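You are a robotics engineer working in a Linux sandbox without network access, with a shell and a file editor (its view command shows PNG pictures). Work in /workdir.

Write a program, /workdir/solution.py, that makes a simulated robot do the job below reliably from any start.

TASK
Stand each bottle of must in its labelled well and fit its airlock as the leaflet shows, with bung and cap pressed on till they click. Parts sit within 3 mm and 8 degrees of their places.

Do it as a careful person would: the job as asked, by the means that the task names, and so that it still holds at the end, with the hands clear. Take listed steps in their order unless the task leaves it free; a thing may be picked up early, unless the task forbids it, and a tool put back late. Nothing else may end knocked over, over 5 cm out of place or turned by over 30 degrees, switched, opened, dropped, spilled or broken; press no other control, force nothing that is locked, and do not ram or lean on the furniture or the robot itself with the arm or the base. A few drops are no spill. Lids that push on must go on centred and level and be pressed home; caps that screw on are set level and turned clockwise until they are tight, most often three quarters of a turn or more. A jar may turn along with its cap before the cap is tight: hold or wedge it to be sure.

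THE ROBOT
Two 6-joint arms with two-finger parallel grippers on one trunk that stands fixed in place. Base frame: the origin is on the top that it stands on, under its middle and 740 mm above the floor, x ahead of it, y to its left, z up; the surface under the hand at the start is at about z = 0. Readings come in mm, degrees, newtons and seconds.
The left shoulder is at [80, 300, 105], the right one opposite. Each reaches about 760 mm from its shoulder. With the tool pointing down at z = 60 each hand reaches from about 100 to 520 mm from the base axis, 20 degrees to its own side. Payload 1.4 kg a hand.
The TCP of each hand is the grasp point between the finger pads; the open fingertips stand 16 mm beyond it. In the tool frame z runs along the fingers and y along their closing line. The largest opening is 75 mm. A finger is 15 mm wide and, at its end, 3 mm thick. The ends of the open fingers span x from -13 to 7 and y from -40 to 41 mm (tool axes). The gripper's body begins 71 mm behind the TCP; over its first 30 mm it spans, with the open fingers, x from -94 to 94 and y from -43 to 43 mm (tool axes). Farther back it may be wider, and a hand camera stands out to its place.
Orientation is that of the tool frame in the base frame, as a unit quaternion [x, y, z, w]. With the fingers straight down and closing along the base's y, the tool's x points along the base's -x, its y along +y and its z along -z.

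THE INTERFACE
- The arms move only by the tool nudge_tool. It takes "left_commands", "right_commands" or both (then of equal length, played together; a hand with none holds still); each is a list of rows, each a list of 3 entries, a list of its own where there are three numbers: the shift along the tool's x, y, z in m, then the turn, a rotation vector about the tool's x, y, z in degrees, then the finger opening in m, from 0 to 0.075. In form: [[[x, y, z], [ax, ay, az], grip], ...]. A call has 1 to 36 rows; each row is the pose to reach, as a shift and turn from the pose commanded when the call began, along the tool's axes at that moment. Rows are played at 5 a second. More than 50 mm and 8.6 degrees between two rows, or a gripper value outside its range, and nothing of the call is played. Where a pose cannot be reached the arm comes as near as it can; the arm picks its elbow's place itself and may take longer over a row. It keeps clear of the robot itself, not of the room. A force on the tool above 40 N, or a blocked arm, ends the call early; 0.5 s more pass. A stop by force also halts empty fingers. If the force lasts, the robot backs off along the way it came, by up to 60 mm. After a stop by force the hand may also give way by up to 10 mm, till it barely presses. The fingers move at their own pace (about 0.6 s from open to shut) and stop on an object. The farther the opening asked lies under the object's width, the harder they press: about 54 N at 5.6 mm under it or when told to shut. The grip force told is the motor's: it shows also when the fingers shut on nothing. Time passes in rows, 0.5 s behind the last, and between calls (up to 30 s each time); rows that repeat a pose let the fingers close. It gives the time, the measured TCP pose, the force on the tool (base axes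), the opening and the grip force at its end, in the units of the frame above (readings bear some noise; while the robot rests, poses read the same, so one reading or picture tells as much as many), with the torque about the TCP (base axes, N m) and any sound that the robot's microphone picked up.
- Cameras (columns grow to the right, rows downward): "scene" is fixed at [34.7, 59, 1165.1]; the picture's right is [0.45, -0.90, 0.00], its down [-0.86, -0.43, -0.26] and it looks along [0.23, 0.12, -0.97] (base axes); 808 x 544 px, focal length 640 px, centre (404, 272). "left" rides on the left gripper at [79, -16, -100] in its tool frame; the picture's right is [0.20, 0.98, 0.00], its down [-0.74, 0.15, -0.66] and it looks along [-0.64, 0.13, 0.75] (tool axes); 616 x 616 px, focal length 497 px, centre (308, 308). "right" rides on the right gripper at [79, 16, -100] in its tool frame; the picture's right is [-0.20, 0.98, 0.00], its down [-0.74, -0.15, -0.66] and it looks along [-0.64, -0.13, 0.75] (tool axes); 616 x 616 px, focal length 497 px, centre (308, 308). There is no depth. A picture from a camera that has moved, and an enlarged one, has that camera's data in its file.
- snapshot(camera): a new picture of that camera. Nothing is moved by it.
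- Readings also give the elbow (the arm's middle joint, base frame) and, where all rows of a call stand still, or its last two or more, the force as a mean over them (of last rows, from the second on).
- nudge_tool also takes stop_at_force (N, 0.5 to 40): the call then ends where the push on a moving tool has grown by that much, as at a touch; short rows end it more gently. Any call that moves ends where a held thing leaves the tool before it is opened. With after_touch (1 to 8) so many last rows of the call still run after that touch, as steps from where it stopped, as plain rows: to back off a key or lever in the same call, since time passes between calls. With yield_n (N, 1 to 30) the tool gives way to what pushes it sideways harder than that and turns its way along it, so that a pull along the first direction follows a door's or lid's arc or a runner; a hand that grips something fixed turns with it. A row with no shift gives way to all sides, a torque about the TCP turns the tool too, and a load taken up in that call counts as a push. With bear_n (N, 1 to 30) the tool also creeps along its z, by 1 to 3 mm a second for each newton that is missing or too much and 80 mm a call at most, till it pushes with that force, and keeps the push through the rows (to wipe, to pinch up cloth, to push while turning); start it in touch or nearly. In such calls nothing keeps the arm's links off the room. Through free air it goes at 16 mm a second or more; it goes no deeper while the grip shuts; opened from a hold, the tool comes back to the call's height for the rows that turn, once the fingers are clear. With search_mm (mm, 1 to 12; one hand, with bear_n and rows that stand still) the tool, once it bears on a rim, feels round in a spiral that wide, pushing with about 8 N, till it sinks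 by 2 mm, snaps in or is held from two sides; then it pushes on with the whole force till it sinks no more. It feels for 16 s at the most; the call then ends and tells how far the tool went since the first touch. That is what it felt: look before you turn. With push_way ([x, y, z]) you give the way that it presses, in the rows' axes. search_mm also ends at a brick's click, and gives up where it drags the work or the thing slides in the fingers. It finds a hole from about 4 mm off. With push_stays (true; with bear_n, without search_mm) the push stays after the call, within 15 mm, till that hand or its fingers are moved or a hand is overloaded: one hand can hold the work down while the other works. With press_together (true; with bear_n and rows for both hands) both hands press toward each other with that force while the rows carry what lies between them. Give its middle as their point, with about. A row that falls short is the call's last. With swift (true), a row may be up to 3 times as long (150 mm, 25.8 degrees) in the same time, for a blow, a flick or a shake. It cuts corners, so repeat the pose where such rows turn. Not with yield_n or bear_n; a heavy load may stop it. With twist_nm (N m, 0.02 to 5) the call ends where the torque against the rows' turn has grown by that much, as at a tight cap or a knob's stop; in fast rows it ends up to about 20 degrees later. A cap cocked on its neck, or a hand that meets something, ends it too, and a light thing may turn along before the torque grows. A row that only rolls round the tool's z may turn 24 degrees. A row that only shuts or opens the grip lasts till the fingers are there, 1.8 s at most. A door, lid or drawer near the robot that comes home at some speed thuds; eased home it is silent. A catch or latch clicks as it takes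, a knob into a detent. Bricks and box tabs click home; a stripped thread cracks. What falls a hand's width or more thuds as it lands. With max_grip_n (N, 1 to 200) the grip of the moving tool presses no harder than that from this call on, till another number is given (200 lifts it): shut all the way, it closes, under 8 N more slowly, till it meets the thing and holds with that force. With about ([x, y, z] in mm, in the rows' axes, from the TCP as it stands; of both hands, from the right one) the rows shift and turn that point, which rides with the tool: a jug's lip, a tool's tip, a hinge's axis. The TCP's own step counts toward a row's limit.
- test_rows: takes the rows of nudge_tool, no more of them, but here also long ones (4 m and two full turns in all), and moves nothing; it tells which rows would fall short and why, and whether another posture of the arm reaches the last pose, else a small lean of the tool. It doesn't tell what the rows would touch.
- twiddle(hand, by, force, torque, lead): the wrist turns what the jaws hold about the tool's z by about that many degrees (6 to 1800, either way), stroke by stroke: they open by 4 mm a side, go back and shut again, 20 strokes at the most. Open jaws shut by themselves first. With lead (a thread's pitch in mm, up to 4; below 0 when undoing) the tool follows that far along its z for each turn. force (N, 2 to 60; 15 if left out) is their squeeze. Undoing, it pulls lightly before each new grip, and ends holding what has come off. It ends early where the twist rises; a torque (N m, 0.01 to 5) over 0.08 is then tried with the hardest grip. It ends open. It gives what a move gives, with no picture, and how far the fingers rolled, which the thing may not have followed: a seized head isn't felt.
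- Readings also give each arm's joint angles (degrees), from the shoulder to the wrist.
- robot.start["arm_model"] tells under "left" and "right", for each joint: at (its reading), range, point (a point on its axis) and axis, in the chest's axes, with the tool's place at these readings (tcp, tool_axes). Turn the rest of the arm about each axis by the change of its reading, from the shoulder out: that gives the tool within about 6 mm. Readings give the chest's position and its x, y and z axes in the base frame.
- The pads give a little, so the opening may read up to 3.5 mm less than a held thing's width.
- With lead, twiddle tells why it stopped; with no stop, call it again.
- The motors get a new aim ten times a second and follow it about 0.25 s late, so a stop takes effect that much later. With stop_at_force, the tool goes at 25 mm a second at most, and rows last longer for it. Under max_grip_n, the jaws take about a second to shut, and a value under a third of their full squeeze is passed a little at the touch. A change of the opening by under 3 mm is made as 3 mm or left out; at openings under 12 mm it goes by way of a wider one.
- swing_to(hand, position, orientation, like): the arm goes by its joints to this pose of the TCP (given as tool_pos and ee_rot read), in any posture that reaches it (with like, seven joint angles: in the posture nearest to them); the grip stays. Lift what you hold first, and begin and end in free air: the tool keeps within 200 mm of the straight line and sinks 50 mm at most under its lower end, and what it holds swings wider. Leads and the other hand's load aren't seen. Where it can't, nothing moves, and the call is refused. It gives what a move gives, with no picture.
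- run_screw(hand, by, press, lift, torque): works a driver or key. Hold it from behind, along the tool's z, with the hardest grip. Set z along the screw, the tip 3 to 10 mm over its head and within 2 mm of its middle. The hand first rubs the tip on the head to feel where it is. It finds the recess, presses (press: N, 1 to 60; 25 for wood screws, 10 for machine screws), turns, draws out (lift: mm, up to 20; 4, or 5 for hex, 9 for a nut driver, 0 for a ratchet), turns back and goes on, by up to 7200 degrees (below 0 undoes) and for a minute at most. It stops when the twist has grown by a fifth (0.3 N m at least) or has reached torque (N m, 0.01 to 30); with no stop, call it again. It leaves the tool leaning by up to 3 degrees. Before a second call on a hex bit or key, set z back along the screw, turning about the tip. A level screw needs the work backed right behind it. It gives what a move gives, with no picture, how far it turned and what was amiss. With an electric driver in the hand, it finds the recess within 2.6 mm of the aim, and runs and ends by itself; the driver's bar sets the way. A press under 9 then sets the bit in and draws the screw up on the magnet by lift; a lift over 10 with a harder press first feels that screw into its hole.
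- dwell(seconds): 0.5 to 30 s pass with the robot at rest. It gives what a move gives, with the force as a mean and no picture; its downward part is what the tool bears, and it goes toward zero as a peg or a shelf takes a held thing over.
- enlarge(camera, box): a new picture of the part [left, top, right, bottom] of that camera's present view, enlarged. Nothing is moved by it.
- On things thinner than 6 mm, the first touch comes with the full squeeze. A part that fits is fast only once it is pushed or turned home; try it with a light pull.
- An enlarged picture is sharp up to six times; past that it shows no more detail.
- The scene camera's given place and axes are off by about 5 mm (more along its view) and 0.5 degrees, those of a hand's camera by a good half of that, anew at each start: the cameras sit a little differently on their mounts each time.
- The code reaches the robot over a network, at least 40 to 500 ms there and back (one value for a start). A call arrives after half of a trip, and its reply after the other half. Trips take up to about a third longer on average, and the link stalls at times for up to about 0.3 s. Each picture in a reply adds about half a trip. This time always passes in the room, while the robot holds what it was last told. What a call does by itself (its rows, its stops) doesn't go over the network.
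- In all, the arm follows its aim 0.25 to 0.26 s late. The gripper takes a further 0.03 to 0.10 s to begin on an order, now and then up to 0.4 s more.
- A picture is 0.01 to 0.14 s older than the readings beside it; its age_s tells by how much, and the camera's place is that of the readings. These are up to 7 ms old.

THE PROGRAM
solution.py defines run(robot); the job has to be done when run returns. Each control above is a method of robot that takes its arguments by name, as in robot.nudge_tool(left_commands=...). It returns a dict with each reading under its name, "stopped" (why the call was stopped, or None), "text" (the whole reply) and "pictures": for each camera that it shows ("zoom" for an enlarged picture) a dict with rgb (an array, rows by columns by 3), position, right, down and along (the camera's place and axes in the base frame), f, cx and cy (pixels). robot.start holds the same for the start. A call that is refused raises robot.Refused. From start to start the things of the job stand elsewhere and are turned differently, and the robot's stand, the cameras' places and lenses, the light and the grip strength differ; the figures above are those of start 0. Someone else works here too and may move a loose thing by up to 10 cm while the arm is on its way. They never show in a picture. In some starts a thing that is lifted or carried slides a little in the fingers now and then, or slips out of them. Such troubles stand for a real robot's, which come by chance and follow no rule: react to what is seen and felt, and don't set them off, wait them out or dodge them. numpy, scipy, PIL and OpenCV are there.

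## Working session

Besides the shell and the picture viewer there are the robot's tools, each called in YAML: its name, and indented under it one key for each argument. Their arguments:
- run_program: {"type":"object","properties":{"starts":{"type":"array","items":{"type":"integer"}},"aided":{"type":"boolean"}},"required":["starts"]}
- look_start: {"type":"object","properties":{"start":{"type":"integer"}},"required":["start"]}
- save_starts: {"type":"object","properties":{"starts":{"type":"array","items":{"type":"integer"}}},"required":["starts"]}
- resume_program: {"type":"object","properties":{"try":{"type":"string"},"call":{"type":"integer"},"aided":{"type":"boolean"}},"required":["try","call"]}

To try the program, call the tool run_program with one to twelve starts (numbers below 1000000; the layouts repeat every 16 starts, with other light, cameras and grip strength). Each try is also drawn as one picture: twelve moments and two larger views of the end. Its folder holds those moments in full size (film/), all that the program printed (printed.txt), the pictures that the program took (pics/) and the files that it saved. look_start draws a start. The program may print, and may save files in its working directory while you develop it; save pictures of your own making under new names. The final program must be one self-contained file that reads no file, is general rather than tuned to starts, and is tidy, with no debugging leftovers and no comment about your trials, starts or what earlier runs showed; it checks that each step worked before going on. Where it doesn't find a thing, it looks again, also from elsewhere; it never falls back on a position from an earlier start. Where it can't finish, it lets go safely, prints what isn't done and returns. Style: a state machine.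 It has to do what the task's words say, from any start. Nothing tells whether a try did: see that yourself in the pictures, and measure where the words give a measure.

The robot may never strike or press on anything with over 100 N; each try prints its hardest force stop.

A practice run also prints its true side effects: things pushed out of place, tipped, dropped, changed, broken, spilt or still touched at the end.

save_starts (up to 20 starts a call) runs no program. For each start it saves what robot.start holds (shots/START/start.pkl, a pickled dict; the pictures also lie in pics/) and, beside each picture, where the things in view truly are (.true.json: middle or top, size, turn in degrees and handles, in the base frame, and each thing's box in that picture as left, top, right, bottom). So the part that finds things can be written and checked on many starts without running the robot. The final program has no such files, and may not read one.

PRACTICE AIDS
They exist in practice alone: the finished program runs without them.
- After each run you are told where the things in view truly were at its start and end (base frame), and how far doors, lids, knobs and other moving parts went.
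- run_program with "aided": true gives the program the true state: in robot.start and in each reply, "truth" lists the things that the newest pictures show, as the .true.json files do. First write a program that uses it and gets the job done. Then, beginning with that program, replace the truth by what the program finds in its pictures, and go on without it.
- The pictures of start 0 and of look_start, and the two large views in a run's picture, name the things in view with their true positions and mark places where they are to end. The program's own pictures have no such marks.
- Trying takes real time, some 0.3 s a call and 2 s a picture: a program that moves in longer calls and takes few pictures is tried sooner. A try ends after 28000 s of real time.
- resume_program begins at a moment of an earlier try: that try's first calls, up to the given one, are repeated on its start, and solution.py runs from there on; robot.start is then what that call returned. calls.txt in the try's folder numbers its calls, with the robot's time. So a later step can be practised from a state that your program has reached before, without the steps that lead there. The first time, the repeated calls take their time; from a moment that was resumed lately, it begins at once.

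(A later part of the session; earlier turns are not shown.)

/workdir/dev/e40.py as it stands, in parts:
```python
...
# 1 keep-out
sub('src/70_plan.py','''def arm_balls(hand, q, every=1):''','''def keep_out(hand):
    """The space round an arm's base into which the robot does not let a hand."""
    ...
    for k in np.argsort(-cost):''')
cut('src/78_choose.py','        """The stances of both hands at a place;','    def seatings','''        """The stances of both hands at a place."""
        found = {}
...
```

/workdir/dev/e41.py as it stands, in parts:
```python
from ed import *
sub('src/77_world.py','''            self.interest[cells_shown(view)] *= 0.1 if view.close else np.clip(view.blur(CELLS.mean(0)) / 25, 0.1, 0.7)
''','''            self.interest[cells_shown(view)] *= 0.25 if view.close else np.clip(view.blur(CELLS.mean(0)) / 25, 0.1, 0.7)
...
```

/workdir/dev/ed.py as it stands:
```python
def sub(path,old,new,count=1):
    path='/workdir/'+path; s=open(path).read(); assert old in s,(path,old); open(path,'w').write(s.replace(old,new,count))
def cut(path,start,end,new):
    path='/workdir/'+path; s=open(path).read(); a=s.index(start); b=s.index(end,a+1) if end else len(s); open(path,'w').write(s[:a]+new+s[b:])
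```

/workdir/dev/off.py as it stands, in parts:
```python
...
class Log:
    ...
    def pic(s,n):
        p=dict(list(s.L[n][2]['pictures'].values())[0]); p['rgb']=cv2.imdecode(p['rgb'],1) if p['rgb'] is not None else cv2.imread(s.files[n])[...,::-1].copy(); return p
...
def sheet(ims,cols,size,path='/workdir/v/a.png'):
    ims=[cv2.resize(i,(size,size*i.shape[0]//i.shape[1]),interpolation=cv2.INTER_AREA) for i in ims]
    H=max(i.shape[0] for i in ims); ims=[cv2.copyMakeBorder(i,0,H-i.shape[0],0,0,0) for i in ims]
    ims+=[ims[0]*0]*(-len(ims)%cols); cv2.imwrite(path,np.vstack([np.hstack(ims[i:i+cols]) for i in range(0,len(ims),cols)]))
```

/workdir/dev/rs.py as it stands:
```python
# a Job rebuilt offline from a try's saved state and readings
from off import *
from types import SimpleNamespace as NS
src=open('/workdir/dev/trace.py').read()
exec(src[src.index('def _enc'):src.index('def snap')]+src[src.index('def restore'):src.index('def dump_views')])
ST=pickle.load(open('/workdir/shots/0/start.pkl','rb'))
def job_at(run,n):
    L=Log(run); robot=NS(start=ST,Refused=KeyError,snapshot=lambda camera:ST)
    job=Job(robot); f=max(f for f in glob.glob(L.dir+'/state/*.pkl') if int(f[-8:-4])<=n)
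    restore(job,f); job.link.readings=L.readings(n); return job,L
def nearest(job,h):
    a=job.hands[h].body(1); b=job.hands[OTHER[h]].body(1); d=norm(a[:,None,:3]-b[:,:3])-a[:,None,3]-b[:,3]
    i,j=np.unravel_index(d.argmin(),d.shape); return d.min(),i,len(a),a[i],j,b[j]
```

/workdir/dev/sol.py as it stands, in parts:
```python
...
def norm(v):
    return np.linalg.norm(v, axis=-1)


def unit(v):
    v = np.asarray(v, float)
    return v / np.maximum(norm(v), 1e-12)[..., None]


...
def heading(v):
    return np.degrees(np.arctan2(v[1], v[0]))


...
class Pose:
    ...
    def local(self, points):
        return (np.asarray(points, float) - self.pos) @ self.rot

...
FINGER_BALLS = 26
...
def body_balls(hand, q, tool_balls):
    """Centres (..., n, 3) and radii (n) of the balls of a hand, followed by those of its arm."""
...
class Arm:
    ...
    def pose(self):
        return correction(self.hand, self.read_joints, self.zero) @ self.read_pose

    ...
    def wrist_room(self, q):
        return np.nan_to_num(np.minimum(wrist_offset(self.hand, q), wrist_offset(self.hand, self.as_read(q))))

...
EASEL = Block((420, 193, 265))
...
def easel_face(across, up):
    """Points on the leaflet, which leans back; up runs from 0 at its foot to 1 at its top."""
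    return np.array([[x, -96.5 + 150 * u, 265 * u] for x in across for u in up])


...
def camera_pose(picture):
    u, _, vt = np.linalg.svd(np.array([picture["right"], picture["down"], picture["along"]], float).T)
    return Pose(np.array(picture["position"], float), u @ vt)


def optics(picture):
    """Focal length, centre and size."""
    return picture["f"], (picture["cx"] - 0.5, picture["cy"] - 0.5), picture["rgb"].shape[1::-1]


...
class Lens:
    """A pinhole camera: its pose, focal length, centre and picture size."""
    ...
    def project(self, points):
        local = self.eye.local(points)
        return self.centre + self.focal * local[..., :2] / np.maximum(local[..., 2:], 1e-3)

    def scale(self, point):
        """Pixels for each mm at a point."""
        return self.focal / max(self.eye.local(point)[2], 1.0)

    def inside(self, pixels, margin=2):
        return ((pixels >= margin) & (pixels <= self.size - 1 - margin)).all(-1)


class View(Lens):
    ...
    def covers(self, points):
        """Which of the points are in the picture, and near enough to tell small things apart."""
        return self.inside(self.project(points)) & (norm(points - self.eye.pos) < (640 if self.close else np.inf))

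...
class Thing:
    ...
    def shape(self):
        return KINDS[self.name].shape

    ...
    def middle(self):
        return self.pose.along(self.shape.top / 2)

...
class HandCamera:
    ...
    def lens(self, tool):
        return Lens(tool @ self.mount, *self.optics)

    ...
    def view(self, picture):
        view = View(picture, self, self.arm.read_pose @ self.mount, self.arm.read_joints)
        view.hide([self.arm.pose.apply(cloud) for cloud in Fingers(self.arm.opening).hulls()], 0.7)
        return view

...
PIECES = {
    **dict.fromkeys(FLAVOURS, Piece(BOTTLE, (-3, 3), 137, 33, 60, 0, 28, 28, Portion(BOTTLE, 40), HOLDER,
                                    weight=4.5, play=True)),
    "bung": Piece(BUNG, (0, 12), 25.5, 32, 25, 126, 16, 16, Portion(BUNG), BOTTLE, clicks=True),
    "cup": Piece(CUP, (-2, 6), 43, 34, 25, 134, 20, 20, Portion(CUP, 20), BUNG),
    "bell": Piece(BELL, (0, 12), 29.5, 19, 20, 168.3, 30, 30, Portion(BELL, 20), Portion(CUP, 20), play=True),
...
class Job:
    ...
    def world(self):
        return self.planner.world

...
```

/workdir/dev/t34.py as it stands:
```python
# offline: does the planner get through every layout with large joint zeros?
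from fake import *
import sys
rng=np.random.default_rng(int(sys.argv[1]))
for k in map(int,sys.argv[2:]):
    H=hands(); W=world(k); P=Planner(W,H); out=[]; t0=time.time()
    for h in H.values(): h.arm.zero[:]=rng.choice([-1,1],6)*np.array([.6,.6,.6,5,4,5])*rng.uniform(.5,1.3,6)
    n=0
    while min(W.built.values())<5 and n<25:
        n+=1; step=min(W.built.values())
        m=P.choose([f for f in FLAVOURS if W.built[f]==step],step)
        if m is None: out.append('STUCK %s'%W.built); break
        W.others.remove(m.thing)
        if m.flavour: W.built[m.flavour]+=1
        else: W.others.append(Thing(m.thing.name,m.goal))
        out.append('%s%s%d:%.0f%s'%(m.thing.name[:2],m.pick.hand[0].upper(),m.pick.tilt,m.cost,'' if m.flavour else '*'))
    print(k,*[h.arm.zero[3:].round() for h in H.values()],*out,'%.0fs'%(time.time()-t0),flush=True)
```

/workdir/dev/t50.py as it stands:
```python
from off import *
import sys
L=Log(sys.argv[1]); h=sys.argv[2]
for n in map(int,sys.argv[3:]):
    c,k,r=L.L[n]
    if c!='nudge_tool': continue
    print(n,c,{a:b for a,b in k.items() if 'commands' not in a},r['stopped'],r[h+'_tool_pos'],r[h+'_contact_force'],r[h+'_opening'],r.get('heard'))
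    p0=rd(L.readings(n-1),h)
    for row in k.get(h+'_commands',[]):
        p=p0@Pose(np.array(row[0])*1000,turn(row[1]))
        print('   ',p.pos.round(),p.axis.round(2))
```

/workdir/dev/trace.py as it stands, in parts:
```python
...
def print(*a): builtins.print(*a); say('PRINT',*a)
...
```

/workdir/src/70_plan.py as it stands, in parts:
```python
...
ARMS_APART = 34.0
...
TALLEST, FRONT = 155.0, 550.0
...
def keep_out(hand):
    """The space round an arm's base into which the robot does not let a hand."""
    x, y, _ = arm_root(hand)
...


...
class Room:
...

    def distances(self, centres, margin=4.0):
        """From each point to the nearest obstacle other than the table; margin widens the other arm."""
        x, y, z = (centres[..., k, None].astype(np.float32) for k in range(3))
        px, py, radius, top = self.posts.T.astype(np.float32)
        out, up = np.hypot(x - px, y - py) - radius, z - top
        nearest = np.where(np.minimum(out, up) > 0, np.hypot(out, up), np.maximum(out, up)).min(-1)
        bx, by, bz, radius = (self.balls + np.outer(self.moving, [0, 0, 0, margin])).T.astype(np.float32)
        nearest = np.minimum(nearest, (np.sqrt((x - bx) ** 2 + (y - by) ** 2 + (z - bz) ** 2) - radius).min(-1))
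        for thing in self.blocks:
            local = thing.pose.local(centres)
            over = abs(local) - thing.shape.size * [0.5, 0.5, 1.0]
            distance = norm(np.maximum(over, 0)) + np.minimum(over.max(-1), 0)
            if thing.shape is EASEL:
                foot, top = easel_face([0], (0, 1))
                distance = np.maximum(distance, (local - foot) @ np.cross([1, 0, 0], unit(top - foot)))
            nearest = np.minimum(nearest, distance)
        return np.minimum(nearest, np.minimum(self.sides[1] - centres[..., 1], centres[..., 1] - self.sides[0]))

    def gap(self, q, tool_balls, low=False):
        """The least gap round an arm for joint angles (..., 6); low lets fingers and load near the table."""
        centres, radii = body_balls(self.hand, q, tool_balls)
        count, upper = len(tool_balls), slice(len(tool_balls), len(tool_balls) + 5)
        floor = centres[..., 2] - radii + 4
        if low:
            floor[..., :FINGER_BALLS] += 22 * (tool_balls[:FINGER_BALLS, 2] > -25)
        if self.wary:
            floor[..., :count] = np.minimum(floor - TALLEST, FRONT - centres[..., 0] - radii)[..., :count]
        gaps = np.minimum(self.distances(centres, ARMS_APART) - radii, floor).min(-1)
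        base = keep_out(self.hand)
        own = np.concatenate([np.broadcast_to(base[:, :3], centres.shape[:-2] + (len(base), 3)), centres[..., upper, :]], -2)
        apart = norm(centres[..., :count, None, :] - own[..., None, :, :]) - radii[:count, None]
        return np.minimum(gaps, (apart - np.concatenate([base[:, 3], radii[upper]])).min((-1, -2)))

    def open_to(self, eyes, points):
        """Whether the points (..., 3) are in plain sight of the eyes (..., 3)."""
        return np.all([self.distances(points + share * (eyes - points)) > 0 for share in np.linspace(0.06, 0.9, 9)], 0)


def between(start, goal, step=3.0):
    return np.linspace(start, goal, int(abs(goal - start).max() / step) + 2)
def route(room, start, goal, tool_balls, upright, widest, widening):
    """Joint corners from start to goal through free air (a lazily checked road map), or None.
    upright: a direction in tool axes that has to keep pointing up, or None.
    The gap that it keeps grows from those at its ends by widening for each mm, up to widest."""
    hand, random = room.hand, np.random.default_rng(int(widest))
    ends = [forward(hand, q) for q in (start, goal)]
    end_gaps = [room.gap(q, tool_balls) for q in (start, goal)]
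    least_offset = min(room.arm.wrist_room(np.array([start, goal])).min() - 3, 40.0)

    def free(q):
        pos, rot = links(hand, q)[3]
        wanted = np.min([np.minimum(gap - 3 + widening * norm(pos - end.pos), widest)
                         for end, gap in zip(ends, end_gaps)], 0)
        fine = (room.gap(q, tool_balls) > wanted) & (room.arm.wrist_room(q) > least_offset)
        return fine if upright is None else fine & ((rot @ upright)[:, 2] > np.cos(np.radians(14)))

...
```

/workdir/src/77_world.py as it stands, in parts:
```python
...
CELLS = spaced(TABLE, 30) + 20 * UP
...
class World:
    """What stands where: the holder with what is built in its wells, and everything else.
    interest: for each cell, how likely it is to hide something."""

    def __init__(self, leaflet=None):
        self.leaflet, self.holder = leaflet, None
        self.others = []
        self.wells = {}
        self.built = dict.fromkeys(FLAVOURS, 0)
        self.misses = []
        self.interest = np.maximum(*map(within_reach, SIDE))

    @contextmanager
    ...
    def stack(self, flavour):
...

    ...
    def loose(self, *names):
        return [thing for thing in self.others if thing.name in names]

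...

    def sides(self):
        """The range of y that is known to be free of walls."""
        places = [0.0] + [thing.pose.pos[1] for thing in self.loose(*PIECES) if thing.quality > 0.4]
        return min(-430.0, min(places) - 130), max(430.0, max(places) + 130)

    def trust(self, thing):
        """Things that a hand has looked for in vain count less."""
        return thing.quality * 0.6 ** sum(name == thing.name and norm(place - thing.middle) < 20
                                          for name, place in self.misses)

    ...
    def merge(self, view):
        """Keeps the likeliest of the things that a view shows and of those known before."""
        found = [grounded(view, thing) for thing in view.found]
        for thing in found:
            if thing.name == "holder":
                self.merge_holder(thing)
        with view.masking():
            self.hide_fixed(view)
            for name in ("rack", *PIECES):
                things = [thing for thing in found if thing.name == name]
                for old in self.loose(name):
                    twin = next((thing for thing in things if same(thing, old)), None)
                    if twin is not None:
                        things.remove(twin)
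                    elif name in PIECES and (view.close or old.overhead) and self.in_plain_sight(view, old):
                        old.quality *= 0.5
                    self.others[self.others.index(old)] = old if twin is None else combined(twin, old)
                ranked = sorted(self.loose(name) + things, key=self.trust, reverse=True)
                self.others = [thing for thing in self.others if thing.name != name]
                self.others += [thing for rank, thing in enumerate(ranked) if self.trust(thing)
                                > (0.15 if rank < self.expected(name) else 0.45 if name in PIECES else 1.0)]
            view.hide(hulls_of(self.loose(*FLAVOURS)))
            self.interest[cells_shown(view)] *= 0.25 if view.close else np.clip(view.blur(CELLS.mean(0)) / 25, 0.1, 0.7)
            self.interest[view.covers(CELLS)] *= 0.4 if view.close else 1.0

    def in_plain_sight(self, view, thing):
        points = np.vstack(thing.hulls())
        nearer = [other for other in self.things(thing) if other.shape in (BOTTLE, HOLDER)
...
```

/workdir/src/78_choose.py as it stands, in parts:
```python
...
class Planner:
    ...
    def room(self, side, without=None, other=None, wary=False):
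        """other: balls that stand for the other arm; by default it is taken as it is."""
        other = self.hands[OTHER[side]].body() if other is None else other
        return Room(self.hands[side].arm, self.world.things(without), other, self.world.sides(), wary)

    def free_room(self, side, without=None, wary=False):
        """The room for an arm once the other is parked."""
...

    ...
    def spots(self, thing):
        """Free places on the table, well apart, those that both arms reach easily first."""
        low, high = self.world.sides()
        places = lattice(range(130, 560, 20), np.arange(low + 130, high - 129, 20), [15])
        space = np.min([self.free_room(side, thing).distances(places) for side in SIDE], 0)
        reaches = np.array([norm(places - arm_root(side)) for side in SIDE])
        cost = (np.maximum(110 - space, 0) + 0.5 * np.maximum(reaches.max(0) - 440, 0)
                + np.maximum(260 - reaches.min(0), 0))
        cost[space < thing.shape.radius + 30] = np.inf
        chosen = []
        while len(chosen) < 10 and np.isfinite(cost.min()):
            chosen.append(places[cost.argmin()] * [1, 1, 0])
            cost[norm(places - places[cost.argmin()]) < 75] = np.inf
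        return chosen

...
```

```bash
cd /workdir; awk -F'[][]' '$2>=596' runs/042_start66/dev.txt | grep -v trim | cut -c1-250 | head -70; sed -n 300,350p <(cat src/40_shapes.py src/50_vision.py); cat src/60_cameras.py
```

```text
[596]     fit BELL s0.97 v1.00 at [389.3 195.9  15.2] lean [-0.2  0.2] moved 3.2 0.3
[596]   FOUND bell [-2.4  1.6 -1.4] lean [-0.2  0.2] blur 3.1
[600]     fit BELL s0.98 v1.00 at [389.3 196.5  15.7] lean [-0.3  0.2] moved 0.8 0.1
[605]     fit BELL s0.98 v1.00 at [388.9 195.6  15.8] lean [-0.3  0.2] moved 1.0 0.1
[607]   shut 18.4 15.5 lever [-0.58  0.   12.66]
[609]     fit BELL s0.99 v0.70 at [386.5 196.6  58.9] lean [0.4 0.2] moved 0.5 0.0
[609] STATE carry t=1059
[610]    text: stopped in row 14 (left hand): the held thing left the tool; the commanded pose is now the measured one ['heard: thud, thud', 'stopped in row 14 (left hand): the held thing left the tool; the commanded pose is now the measured one']
[611] PRINT Setback in carry: the left arm was stopped: stopped in row 14 (left hand): the held thing left the tool; the commanded pose is now the measured one
[611] STATE back_off t=1064
[614] STATE choose t=1072
[619]   map +  - bell(391,194) missing ['bell']
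[619] STATE search t=1072
[624]   map +  -  missing ['bell']
[631]   map +  -  missing ['bell']
[637]   map +  -  missing ['bell']
[642]   map +  -  missing ['bell']
[649]   map +  -  missing ['bell']
[654]   map +  -  missing ['bell']
[656]    text: stopped in row 4 (right hand): the arm was blocked; the commanded pose is now the measured one ['stopped in row 4 (right hand): the arm was blocked; the commanded pose is now the measured one']
[662]   map +  -  missing ['bell']
[669]   map +  -  missing ['bell']
[675]   map +  - cup(136,-181) missing ['bell']
[677] STATE choose t=1194
[682]   map +  -  missing ['bell']
[682] STATE search t=1194
[686]   map +  -  missing ['bell']
[690]   map +  -  missing ['bell']
[697]   map +  -  missing ['bell']
[702]   map +  -  missing ['bell']
[709]   map +  -  missing ['bell']
[716]   map +  -  missing ['bell']
[720]   map +  -  missing ['bell']
[727]   map +  -  missing ['bell']
[733]   map +  -  missing ['bell']
[737]   map +  -  missing ['bell']
[742]   map +  -  missing ['bell']
[746]   map +  -  missing ['bell']
[754]   map +  -  missing ['bell']
[760]   map +  -  missing ['bell']
[762] STATE choose t=1350
[767]   map +  -  missing ['bell']
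[767]   MOVE None
[767] STATE search t=1350
[772]   map +  -  missing ['bell']
[778]   map +  -  missing ['bell']
[785]   map +  -  missing ['bell']
[791]   map +  -  missing ['bell']
[798]   map +  -  missing ['bell']
[803]   map +  -  missing ['bell']
[808]   map +  -  missing ['bell']
[815]   map +  -  missing ['bell']
[820]   map +  -  missing ['bell']
[825]   map +  -  missing ['bell']
[829]   map +  -  missing ['bell']
[836]   map +  -  missing ['bell']
[837] STATE choose t=1498
[842]   map +  -  missing ['bell']
[842]   MOVE None
[842] STATE search t=1498
[848]   map +  -  missing ['bell']
[855]   map +  -  missing ['bell']
[862]   map +  -  missing ['bell']
[868]   map +  -  missing ['bell']
[872]   map +  -  missing ['bell']
[879]   map +  -  missing ['bell']
[886]   map +  -  missing ['bell']
[894]   map +  -  missing ['bell']
[900]   map +  -  missing ['bell']
[908]   map +  -  missing ['bell']
            yield
        finally:
            self.hidden = hidden

    def covers(self, points):
        """Which of the points are in the picture, and near enough to tell small things apart."""
        return self.inside(self.project(points)) & (norm(points - self.eye.pos) < (640 if self.close else np.inf))

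    def blur(self, point):
        """How well (mm) this view tells where on the table a thing at this point stands."""
        ray = self.eye.pos - point
        return norm([2.5, 2.0 / self.scale(point), 0.02 * norm(ray) * self.close]) / max(unit(ray)[2], 0.2)

    def lookup(self, image, pixels):
        spots = np.clip(pixels + 0.5, 0, self.size - 1).astype(int)
        return image[spots[..., 1], spots[..., 0]]

    def shows(self, pixels):
        return self.inside(pixels) & (self.lookup(self.hidden, pixels) == 0)

    def hide(self, hulls, margin=1.0):
        """Masks the convex hulls of these clouds of points, widened by margin (mm)."""
        for cloud in hulls:
            cloud = cloud[self.eye.local(cloud)[:, 2] > 15]
            if len(cloud) > 2:
                hull = cv2.convexHull(np.clip(self.project(cloud), -9999, 9999).round().astype(np.int32))
                cv2.fillConvexPoly(self.hidden, hull, 1)
                width = int(2 * margin * self.scale(cloud.mean(0)))
                cv2.polylines(self.hidden, [hull], True, 1, min(max(width, 1), 200))

    def hide_balls(self, balls, margin):
        for ball in balls:
            if self.eye.local(ball[:3])[2] > 60:
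                cv2.circle(self.hidden, self.project(ball[:3]).astype(int).tolist(),
                           int(1.1 * (ball[3] + margin) * self.scale(ball[:3])), 1, -1)

    def table_colour(self):
        for side in (400, 700):
            pixels = self.project(lattice(range(100, 560, 10), range(-side, side + 1, 10), [0]))
            pixels = pixels[self.shows(pixels)]
            if len(pixels) > 150:
                return np.median(self.lookup(self.rgb, pixels), 0)
        return np.median(self.rgb.reshape(-1, 3), 0)

    def likeness(self, colour):
        """How well each pixel matches a colour, from 0 to 1."""
        if not self.maps:
            self.maps["tone"] = cv2.split(tone(self.rgb, self.table_colour()))
        if colour not in self.maps:
            depths = [np.min([np.minimum(channel - low, high - channel) / np.float32(soft)
                              for channel, (low, high), soft in zip(self.maps["tone"], box, SOFTNESS)], 0)
def mosaic(link, camera, whole, low, high, scale, boxes):
    """The part of a whole picture between the pixels low and high, magnified by scale and overlaid with enlarged
    pictures of the boxes. These are sharper and better exposed; they are brought to one brightness."""
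    focal, centre = scale * whole["f"], scale * (np.array([whole["cx"], whole["cy"]]) - low)
    size = (scale * (np.array(high) - low)).astype(int).tolist()

    def laid_out(picture):
        share = focal / picture["f"]
        shift = centre - 0.5 - share * np.array(optics(picture)[1])
        return cv2.warpAffine(picture["rgb"].astype(np.float32), np.column_stack([share * np.eye(2), shift]), size,
                              borderValue=[np.nan] * 3)

    rgb = np.nan_to_num(laid_out(whole), nan=100.0)
    for box in boxes:
        part = laid_out(link.picture(camera, box))
        covered = np.isfinite(part).all(2)
        old, new = rgb[covered][::50] + 1, part[covered][::50] + 1
        unclipped = np.maximum(old, new) <= max(np.median(np.maximum(old, new)), 235)
        rgb[covered] = part[covered] * np.median(old[unclipped] / new[unclipped])
    return {**whole, "rgb": rgb, "f": focal, "cx": centre[0], "cy": centre[1]}


class Fingers:
    """The edges of both open fingers as the hand's camera sees them, in tool axes."""

    OUTER = np.array([[8.2, 1.7, 14.0], [8.8, 6.6, -15.2], [10.2, 21.2, -52.0]])
    INNER = np.array([[6.3, 0.0, 15.0], [-4.0, 0.0, 15.0], [-16.3, -0.2, 0.5], [-44.0, 1.5, -32.0]])
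    radius, pivot = 50.0, 0.0

    def __init__(self, opening):
        self.opening = opening

    def both(self, points):
        return [(points + [0, self.opening / 2, 0]) * [1, sign, 1] for sign in (1, -1)]

    def outline(self, eye, step):
        """Tangents run so that the picture's normals point from the fingers into the open."""
        points, tangents = [], []
        for line, sense in ((self.OUTER[:2], 1), (self.INNER, -1)):
            for corners, sign in zip(self.both(line), (sense, -sense)):
                for a, b in zip(corners, corners[1:]):
                    points.append(a + np.linspace(0.08, 0.85, 10)[:, None] * (b - a))
                    tangents.append(np.tile(sign * unit(b - a), (10, 1)))
        return np.vstack(points), np.vstack(tangents)

    def hulls(self):
        tip = np.vstack([self.OUTER[:2], self.INNER[:3], [[-29, 0, -15], [-29, 6.6, -15], [8.8, 0, -15]]])
        root = np.vstack([tip[[1, 5, 6, 7]], lattice((-70, 11), (0, 27), (-62, -72))])
        return self.both(tip) + self.both(root) + [lattice((-90, 8), (-75, 75), (-58, -90))]


class HandCamera:
    """A hand's camera. Its views are placed by the arm's readings, so what it measures relative to
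    the tool is exact even where those are off. error: the arm's zero."""

    LIKELY_ERROR = np.array([0.6, 0.6, 0.6, 3.0, 2.5, 3.0])
    LIKELY_BEND = np.array([0.3, 0.3, 0.3, 0.5, 0.4, 0.4])

    def __init__(self, arm):
        picture = arm.link.picture(arm.hand)
        self.arm, self.error = arm, arm.zero
        self.mount, self.support = arm.read_pose.inverse() @ camera_pose(picture), 0.6
        self.optics = optics(picture)

    def corrected(self, view, error, bend=0.0):
        return correction(self.arm.hand, view.joints, error, bend) @ view.told

    def lens(self, tool):
        return Lens(tool @ self.mount, *self.optics)

    def frame(self, points):
        """The square part of the picture that holds these points."""
        lens = self.lens(self.arm.pose)
        pixels = np.clip(lens.project(points), 0, lens.size)
        side = int(np.clip(np.ptp(pixels, axis=0).max(), lens.size[0] / 6 + 1, lens.size[0]))
        corner = np.clip((pixels.max(0) + pixels.min(0) - side) / 2, 0, lens.size - side).astype(int)
        return [*corner, *(corner + side)] if side < 0.9 * lens.size[0] else None

    def view(self, picture):
        view = View(picture, self, self.arm.read_pose @ self.mount, self.arm.read_joints)
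        view.hide([self.arm.pose.apply(cloud) for cloud in Fingers(self.arm.opening).hulls()], 0.7)
        return view

    def look(self, points=None):
        """A view of these points, or the whole view."""
        return self.view(self.arm.link.picture(self.arm.hand, None if points is None else self.frame(points)))

    def survey(self):
        """The whole view, with the part beyond the fingers taken apart so that they do not set its exposure."""
        link, size = self.arm.link, np.array(self.optics[2])
        side = int(0.52 * size[0])
        boxes = [0, 0, side, side], [size[0] - side, 0, size[0], side]
        return self.view(mosaic(link, self.arm.hand, link.picture(self.arm.hand), (0, 0), size * [1, 0.8], 1.4, boxes))

    def calibrate(self):
        """Finds how the camera sits on its mount from the outline of the open fingers; the best fit counts."""
        view = View(self.arm.link.picture(self.arm.hand), told=self.mount)
        fingers = Fingers(self.arm.opening)
        points, _, normals = traced(view, fingers, Pose(np.zeros(3)), 1.0)
        local = lattice(np.arange(-8, 8.1, 0.8), np.arange(-8, 8.1, 0.8), np.arange(-18, 18.1, 2))
        shifts = local @ self.mount.rot.T
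        pixels = view.project(points + shifts[:, None])
        light = cv2.GaussianBlur(np.log(view.rgb.mean(2) + 20), (0, 0), 2.0)
        contrast = abs(view.lookup(light, pixels + 3 * normals) - view.lookup(light, pixels - 3 * normals))
        guess = Pose(shifts[(np.minimum(contrast, 0.5).mean(1) - 0.0004 * norm(local * [1, 1, 0.5]) ** 2).argmax()])
        result = fit(view, fingers, guess, [3, 3, 3, 0.1, 0.1, 0.1], (1.5, 1.0, 0.7, 0.5))
        if result.support > self.support:
            self.mount, self.support = result.pose.inverse() @ self.mount, result.support


class SceneCamera:
    """The fixed camera. error: how far (mm, degrees) it sits off its told pose, in its own axes."""

    LIKELY_ERROR = np.array([2.5, 2.5, 6.0, 0.27, 0.27, 0.27])

    def __init__(self, link):
        self.link, self.error = link, np.zeros(6)

    def corrected(self, view, error, bend=0.0):
        return view.told @ Pose(error[:3], turn(error[3:]))

    def survey(self):
        """A view of the table with about a pixel for each mm."""
        whole = self.link.picture("scene")
        lens = Lens(camera_pose(whole), *optics(whole))
        pixels = np.clip(lens.project(lattice((0, 780), (-800, 900), (0, 200))), 0, lens.size)
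        low, high = pixels.min(0), pixels.max(0)
        zoom = np.clip(1.0 / lens.scale([300, 0, 0]), 1.84, 5.0)
        tile = lens.size / zoom
        counts = np.ceil((high - low) / (0.96 * tile)).astype(int)
        corners = np.clip(list(itertools.product(*map(np.linspace, low, np.maximum(high - tile, low), counts))),
                          0, lens.size - tile)
        return View(mosaic(self.link, "scene", whole, low, high, 1.08 * zoom, np.hstack([corners, corners + tile])), self)


class Sightings:
    """The things found in some views, as points and upright axes in the axes of their cameras."""

    def __init__(self, views):
        rows = []
        for index, view in enumerate(views):
            for thing in view.found:
                shape, big = thing.shape, thing.shape in (BOTTLE, HOLDER)
                spots = [[x, 0, shape.top] for x in WELLS[::2]] if shape is HOLDER else [[0, 0, shape.pivot]]
                for spot in spots if thing.quality > 0.35 and thing.name in (*PIECES, "holder") else ():
                    point, lying = thing.pose.apply(spot), (view.eye @ thing.pose).axis[2] < 0.7
                    pixel = norm(point) / view.focal
                    rows.append((index, thing.name, point, thing.pose.axis, shape.radius if lying else spot[2],
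                                 np.hypot(2.5 if view.close else 1.0, 0.7 * pixel),
                                 norm(point) * (0.5 * pixel / shape.radius if view.close else 0.2), big and view.close))
        self.count = len(rows)
        (self.view, self.name, self.point, self.axis,
         self.height, self.across, self.along, self.upright) = map(np.array, zip(*rows) if rows else [[]] * 8)

    def placed(self, eyes):
        """The points, the lines of sight to them and the axes, in the base frame."""
        pos, rot = np.array([eye.pos for eye in eyes])[self.view], np.array([eye.rot for eye in eyes])[self.view]
        rays, axes = ((rot @ vectors[..., None])[..., 0] for vectors in (self.point, self.axis))
        return pos + rays, unit(rays), axes

    def misfit(self, eyes, slack):
        """A function of the eyes that tells how far the things are from standing upright on the table, and at
        one place in all views. Sightings are paired as they lie now, give or take slack (mm)."""
        points, rays, _ = self.placed(eyes)
        spreads = (np.hypot(self.across, slack)[:, None, None] ** 2 * np.eye(3)
                   + self.along[:, None, None] ** 2 * rays[:, :, None] * rays[:, None])
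        first, second = np.nonzero((self.name[:, None] == self.name) & (self.view[:, None] < self.view))
        scales = np.linalg.inv(np.linalg.cholesky(spreads[first] + spreads[second]))
        apart = norm((scales @ (points[first] - points[second])[..., None])[..., 0])
        rivals = ((first[:, None] == first) & (self.view[second][:, None] == self.view[second])
                  | (second[:, None] == second) & (self.view[first][:, None] == self.view[first]))
        paired = (apart < 4) & ~(rivals & (apart < apart[:, None])).any(1)
        first, second, scales = first[paired], second[paired], scales[paired]

        def misses(eyes):
            points, _, axes = self.placed(eyes)
            return np.concatenate([(scales @ (points[first] - points[second])[..., None]).ravel(),
                                   (points[:, 2] - self.height) / np.sqrt(spreads[:, 2, 2]),
                                   np.degrees(axes[self.upright, :2]).ravel() / np.hypot(0.7, slack / 8)])
        return misses


def adjust(cameras, views):
    """Finds the errors of the cameras' poses from the things found in their views. Each view of a hand
    lies a little off besides, as its arm bends."""
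    sightings, close = Sightings(views), [view for view in views if view.close]
    likely = np.array([camera.LIKELY_ERROR for camera in cameras] + [HandCamera.LIKELY_BEND] * len(close))

    def eyes(shares):
        errors = dict(zip(cameras + close, shares.reshape(likely.shape) * likely))
        return [view.camera.corrected(view, errors[view.camera], errors.get(view)) for view in views]

    def softened(misses):
        return np.sign(misses) * 2 * np.sqrt(np.log1p(np.square(misses / 2)))

    shares = np.zeros(likely.size)
    for slack in (30.0, 15.0, 7.0, 3.0, 0.0) if sightings.count else ():
        misses = sightings.misfit(eyes(shares), slack)
        shares = least_squares(lambda shares: np.append(softened(misses(eyes(shares))), shares), shares, max_nfev=6).x
    for camera, error in zip(cameras, shares.reshape(likely.shape) * likely):
        camera.error[:] = error
    for view, eye in zip(views, eyes(shares)):
        view.eye = eye
```

```bash
cd /workdir; export OMP_NUM_THREADS=1 OPENBLAS_NUM_THREADS=1; ls runs/042_start66/map | tr '\n' ' '; python3 dev/t50.py 042_start66 left 610 | head -18;  python3 - <<'E'
import cv2,numpy as np
d='runs/042_start66/'
a=[cv2.imread(d+'map/%04d.jpg'%n) for n in (619,)]
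print([i.shape for i in a])
a=[cv2.resize(i,(1300,int(1300*i.shape[0]/i.shape[1]))) for i in a]
cv2.imwrite('v/a.png',a[0])
E
```

```text
0016.jpg 0023.jpg 0075.jpg 0125.jpg 0185.jpg 0233.jpg 0280.jpg 0324.jpg 0373.jpg 0423.jpg 0463.jpg 0504.jpg 0557.jpg 0594.jpg 0619.jpg 0624.jpg 0631.jpg 0637.jpg 0642.jpg 0649.jpg 0654.jpg 0662.jpg 0669.jpg 0675.jpg 0682.jpg 0686.jpg 0690.jpg 0697.jpg 0702.jpg 0709.jpg 0716.jpg 0720.jpg 0727.jpg 0733.jpg 0737.jpg 0742.jpg 0746.jpg 0754.jpg 0760.jpg 0767.jpg 0772.jpg 0778.jpg 0785.jpg 0791.jpg 0798.jpg 0803.jpg 0808.jpg 0815.jpg 0820.jpg 0825.jpg 0829.jpg 0836.jpg 0842.jpg 0848.jpg 0855.jpg 0862.jpg 0868.jpg 0872.jpg 0879.jpg 0886.jpg 0894.jpg 0900.jpg 0908.jpg 0914.jpg 0921.jpg 0926.jpg 0932.jpg 0939.jpg 0944.jpg 0949.jpg 0954.jpg 0960.jpg 0968.jpg 0974.jpg 0981.jpg 0986.jpg 0993.jpg 0999.jpg 1003.jpg 1009.jpg 1017.jpg 1022.jpg 1028.jpg 1035.jpg 1039.jpg 1046.jpg 1051.jpg 1056.jpg 1064.jpg 610 nudge_tool {} stopped in row 14 (left hand): the held thing left the tool; the commanded pose is now the measured one [431.2, 194.3, 318.2] [-0.2, 1.5, -2.5] 0.0 thud, thud
    [395. 203. 100.] [ 0.12 -0.59 -0.8 ]
    [401. 204. 111.] [ 0.16 -0.57 -0.81]
    [409. 203. 126.] [ 0.23 -0.54 -0.81]
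    [418. 203. 149.] [ 0.32 -0.51 -0.8 ]
    [422. 202. 165.] [ 0.37 -0.49 -0.79]
    [427. 201. 181.] [ 0.43 -0.47 -0.77]
    [431. 200. 200.] [ 0.5  -0.45 -0.74]
    [434. 199. 220.] [ 0.56 -0.43 -0.71]
    [436. 197. 242.] [ 0.62 -0.41 -0.67]
    [438. 196. 264.] [ 0.68 -0.38 -0.62]
    [437. 195. 286.] [ 0.74 -0.37 -0.57]
    [436. 194. 309.] [ 0.79 -0.34 -0.52]
    [433. 193. 329.] [ 0.82 -0.33 -0.46]
    [431. 193. 350.] [ 0.86 -0.31 -0.41]
    [427. 193. 367.] [ 0.89 -0.29 -0.36]
    [423. 193. 383.] [ 0.91 -0.28 -0.31]
    [416. 194. 409.] [ 0.94 -0.25 -0.24]
[(1081, 1605, 3)]
```

View /workdir/v/a.png

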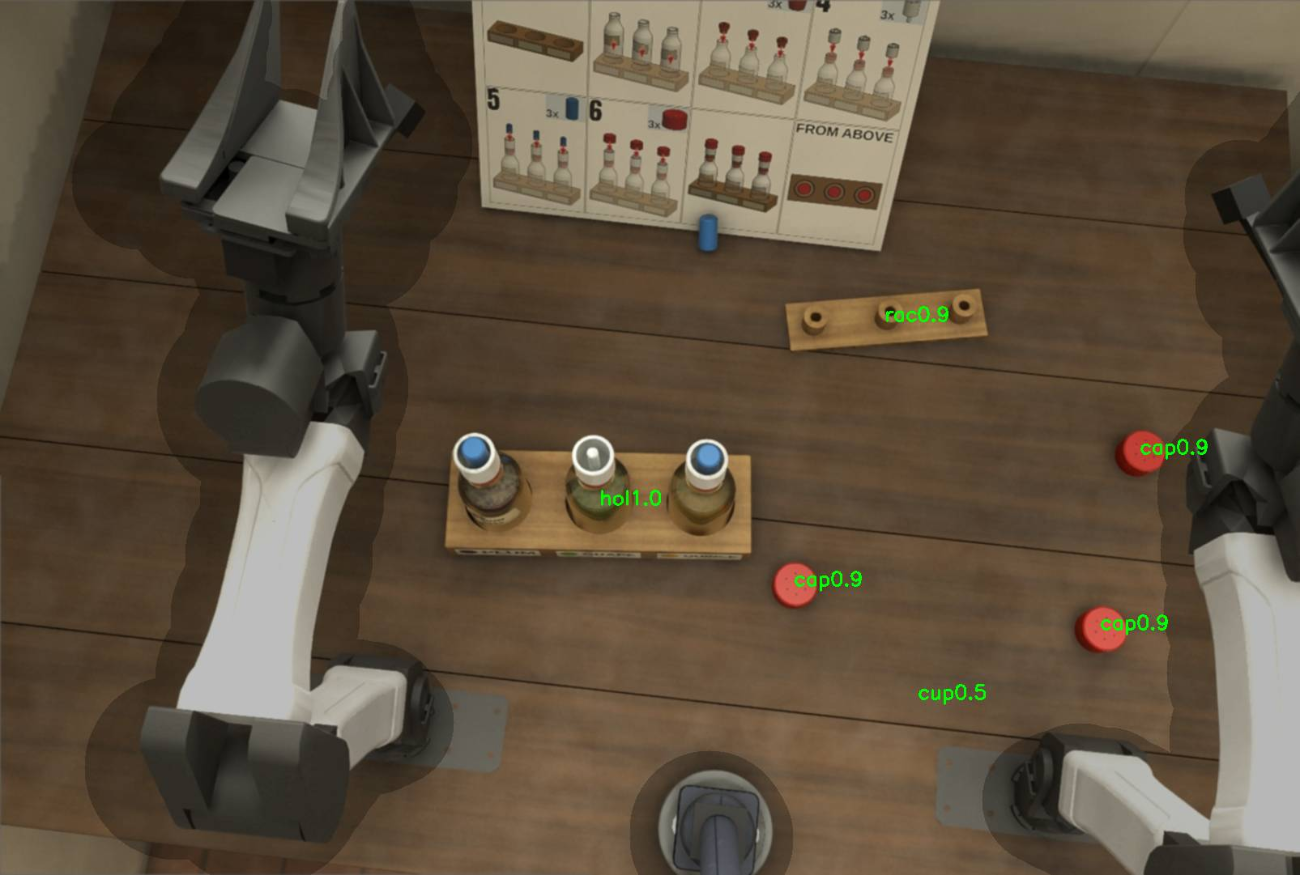

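```bash
cd /workdir; export OMP_NUM_THREADS=1 OPENBLAS_NUM_THREADS=1; cat > dev/t52.py <<'E'
from off import *
L=Log('042_start66'); P=np.array([582,62,18.]); ims=[]
for n,(c,k,r) in L.L.items():
    if n>615 and c=='enlarge' and k['camera']!='scene':
        p=list(r['pictures'].values())[0]; lens=Lens(camera_pose(p),*optics(p)); px=lens.project(P)
        if lens.inside(px,70): ims.append((lens.scale(P),n,px))
ims=sorted(ims,key=lambda a:-a[0])[:8]; out=[]
for s,n,px in ims:
    im=L.pic(n)['rgb'][...,::-1]; w=int(60*s); im=cv2.copyMakeBorder(im,w,w,w,w,0); x,y=px.astype(int)+w
    out.append(im[y-w:y+w,x-w:x+w][::-1,::-1].copy()); print(n,s,camera_pose(L.pic(n)).pos)
sheet(out,4,330)
from rs import job_at
j,_=job_at('042_start66',620); print(j.world.leaflet.pose.pos,heading(j.world.leaflet.pose.rot[:,0]),j.world.leaflet.pose.local(P))
E
python3 dev/t52.py
```

```text
Traceback (most recent call last):
  File "/workdir/dev/t52.py", line 5, in <module>
    p=list(r['pictures'].values())[0]; lens=Lens(camera_pose(p),*optics(p)); px=lens.project(P)
                                                                 ~~~~~~^^^
  File "/workdir/dev/sol.py", line 728, in optics
    return picture["f"], (picture["cx"] - 0.5, picture["cy"] - 0.5), picture["rgb"].shape[1::-1]
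                                                                     ^^^^^^^^^^^^^^^^^^^^
AttributeError: 'NoneType' object has no attribute 'shape'
```

View /workdir/v/a.png

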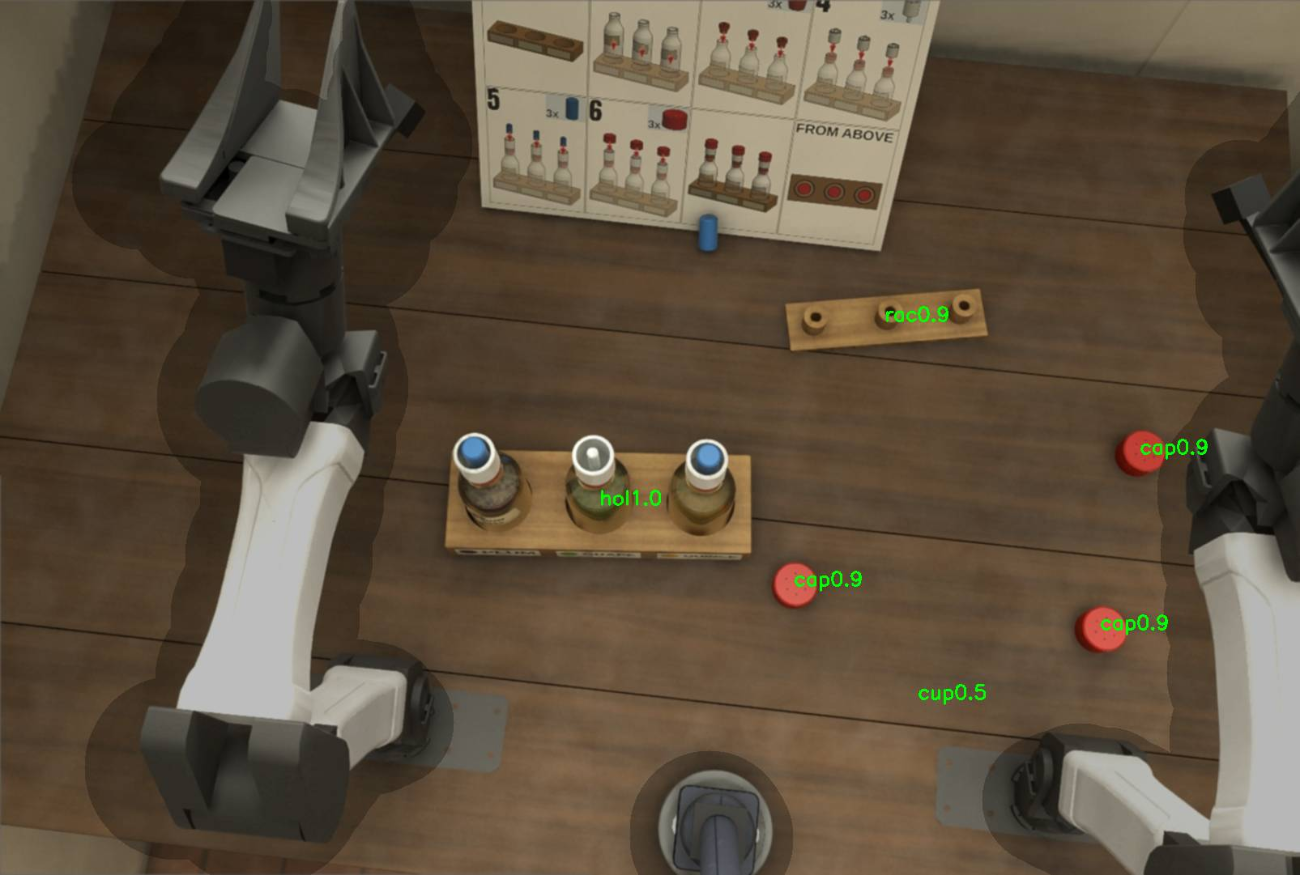

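```bash
cd /workdir; export OMP_NUM_THREADS=1 OPENBLAS_NUM_THREADS=1; sed -i "s/\*optics(p))/p['f'],(p['cx'],p['cy']),(616,616))/" dev/t52.py; python3 dev/t52.py
```

```text
1002 2.573851406884917 [299.8 180.8 305.1]
685 2.4605105331619055 [318.1 243.4 318. ]
954 2.3992114988094957 [ 317.9 -178.5  279.2]
777 2.3908789885782626 [267.9 181.2 307.2]
623 2.3789858541052045 [271.7 141.8 301.4]
829 2.352120891576998 [ 319.6 -210.9  283.6]
1038 2.0950708336837245 [ 196.  -210.8  287.4]
[680.  75.  -0.] -90.0 [ 13. -98.  18.]
```

View /workdir/v/a.png

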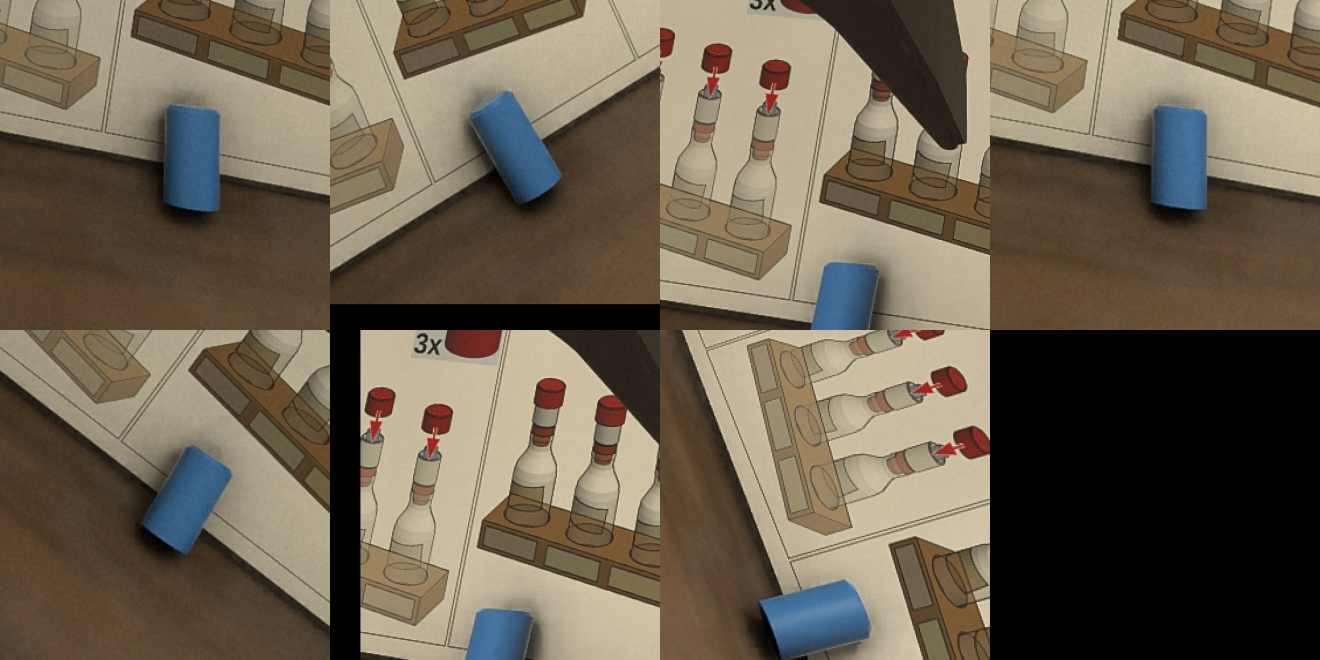

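```bash
cd /workdir; cp -r src src_bak_042; cat dev/ed.py; cat > dev/e1.py <<'E'
from ed import *
p='src/70_plan.py'
cut(p,'    def distances(self, centres, margin=4.0):','    def open_to(','''    def distances(self, centres, margin=4.0):
        """From each point to each obstacle other than the table; margin widens the other arm."""
        x, y, z = (centres[..., k, None].astype(np.float32) for k in range(3))
        px, py, radius, top = self.posts.T.astype(np.float32)
        out, up = np.hypot(x - px, y - py) - radius, z - top
        found = [np.where(np.minimum(out, up) > 0, np.hypot(out, up), np.maximum(out, up))]
        bx, by, bz, radius = (self.balls + np.outer(self.moving, [0, 0, 0, margin])).T.astype(np.float32)
        found.append((np.sqrt((x - bx) ** 2 + (y - by) ** 2 + (z - bz) ** 2) - radius).min(-1, keepdims=True))
        for thing in self.blocks:
            local = thing.pose.local(centres)
            over = abs(local) - thing.shape.size * [0.5, 0.5, 1.0]
            distance = norm(np.maximum(over, 0)) + np.minimum(over.max(-1), 0)
            if thing.shape is EASEL:
                foot, top = easel_face([0], (0, 1))
                distance = np.maximum(distance, (local - foot) @ np.cross([1, 0, 0], unit(top - foot)))
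            found.append(distance[..., None])
        return np.concatenate(found + [np.minimum(self.sides[1] - y, y - self.sides[0])], -1, dtype=np.float32)

    def gaps(self, q, tool_balls, low=False):
        """The gaps between an arm with joint angles (..., 6) and each obstacle, the table and itself.
        low lets fingers and load near the table."""
        centres, radii = body_balls(self.hand, q, tool_balls)
        count, upper = len(tool_balls), slice(len(tool_balls), len(tool_balls) + 5)
        floor = centres[..., 2] - radii + 4
        if low:
            floor[..., :FINGER_BALLS] += 22 * (tool_balls[:FINGER_BALLS, 2] > -25)
        if self.wary:
            floor[..., :count] = np.minimum(floor - TALLEST, FRONT - centres[..., 0] - radii)[..., :count]
        base = keep_out(self.hand)
        own = np.concatenate([np.broadcast_to(base[:, :3], centres.shape[:-2] + (len(base), 3)), centres[..., upper, :]], -2)
        apart = norm(centres[..., :count, None, :] - own[..., None, :, :]) - radii[:count, None]
        apart = (apart - np.concatenate([base[:, 3], radii[upper]])).min((-1, -2))
        around = (self.distances(centres, ARMS_APART) - radii[:, None].astype(np.float32)).min(-2)
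        return np.concatenate([around, np.stack([floor.min(-1), apart], -1)], -1)

    def gap(self, q, tool_balls, low=False):
        return self.gaps(q, tool_balls, low).min(-1)

''')
sub(p,'return np.all([self.distances(points + share * (eyes - points)) > 0 for share in np.linspace(0.06, 0.9, 9)], 0)',
 'return np.all([self.distances(points + share * (eyes - points)).min(-1) > 0\n                       for share in np.linspace(0.06, 0.9, 9)], 0)')
sub(p,'''    The gap that it keeps grows from those at its ends by widening for each mm, up to widest."""''',
'''    The gap that it keeps grows from those at its ends by widening for each mm, up to widest.
    Where the map has an end inside an obstacle, that excuses only what is near there."""''')
sub(p,'''    end_gaps = [room.gap(q, tool_balls) for q in (start, goal)]
''','''    end_gaps = [np.clip(gaps - 20, gaps.min(), max(gaps.min(), 3.0)) for gaps in room.gaps(np.array([start, goal]), tool_balls)]
''')
sub(p,'''        wanted = np.min([np.minimum(gap - 3 + widening * norm(pos - end.pos), widest)
                         for end, gap in zip(ends, end_gaps)], 0)
        fine = (room.gap(q, tool_balls) > wanted) & (room.arm.wrist_room(q) > least_offset)''',
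'''        wanted = np.min([np.minimum(gaps - 3 + widening * norm(pos - end.pos)[:, None], widest)
                         for end, gaps in zip(ends, end_gaps)], 0)
        fine = (room.gaps(q, tool_balls) > wanted).all(1) & (room.arm.wrist_room(q) > least_offset)''')
sub('src/78_choose.py','self.free_room(side, thing).distances(places) for side','self.free_room(side, thing).distances(places).min(1) for side')
sub('src/78_choose.py','self.world.sides(), wary','self.world.sides, wary')
sub('src/78_choose.py','low, high = self.world.sides()','low, high = self.world.sides')
p='src/77_world.py'
cut(p,'    def sides(self):','    def trust(','')
sub(p,'''        self.misses = []
''','''        self.misses = []
        self.sides = (-430.0, 430.0)
''')
sub(p,'''    interest: for each cell, how likely it is to hide something."""''','''    interest: for each cell, how likely it is to hide something; sides: the range of y that is known to be free of walls."""''')
sub(p,'''            self.interest[view.covers(CELLS)] *= 0.4 if view.close else 1.0
''','''            self.interest[view.covers(CELLS)] *= 0.4 if view.close else 1.0
        for y in [thing.middle[1] for thing in self.loose(*PIECES) if thing.quality > 0.4 and not thing.stray]:
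            self.sides = min(self.sides[0], y - 130), max(self.sides[1], y + 130)
''')
E
grep -n "sides" src/*.py dev/t34.py | cut -c1-170
```

```text
def sub(path,old,new,count=1):
    path='/workdir/'+path; s=open(path).read(); assert old in s,(path,old); open(path,'w').write(s.replace(old,new,count))
def cut(path,start,end,new):
    path='/workdir/'+path; s=open(path).read(); a=s.index(start); b=s.index(end,a+1) if end else len(s); open(path,'w').write(s[:a]+new+s[b:])
src/60_cameras.py:185:    lies a little off besides, as its arm bends."""
src/70_plan.py:40:    def __init__(self, arm, things, other_balls, sides, wary):
src/70_plan.py:42:        self.arm, self.hand, self.sides, self.wary = arm, arm.hand, sides, wary
src/70_plan.py:76:        return np.minimum(nearest, np.minimum(self.sides[1] - centres[..., 1], centres[..., 1] - self.sides[0]))
src/77_world.py:135:    def sides(self):
src/78_choose.py:35:        return Room(self.hands[side].arm, self.world.things(without), other, self.world.sides(), wary)
src/78_choose.py:92:        low, high = self.world.sides()
src/90_job.py:90:    def look_from(self, sides, points, rises, rank=0, wary=True, **aim):
src/90_job.py:92:        options = [(rating, side, q) for side in sides for rating, q in
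src/90_job.py:105:    def look_over(self, sides, weights):
src/90_job.py:108:        return self.look_from(sides, CELLS[wanted], (42, 90), weights=weights[wanted])
src/90_job.py:189:        """Reads the holder's labels, which are on one of its long sides."""
```

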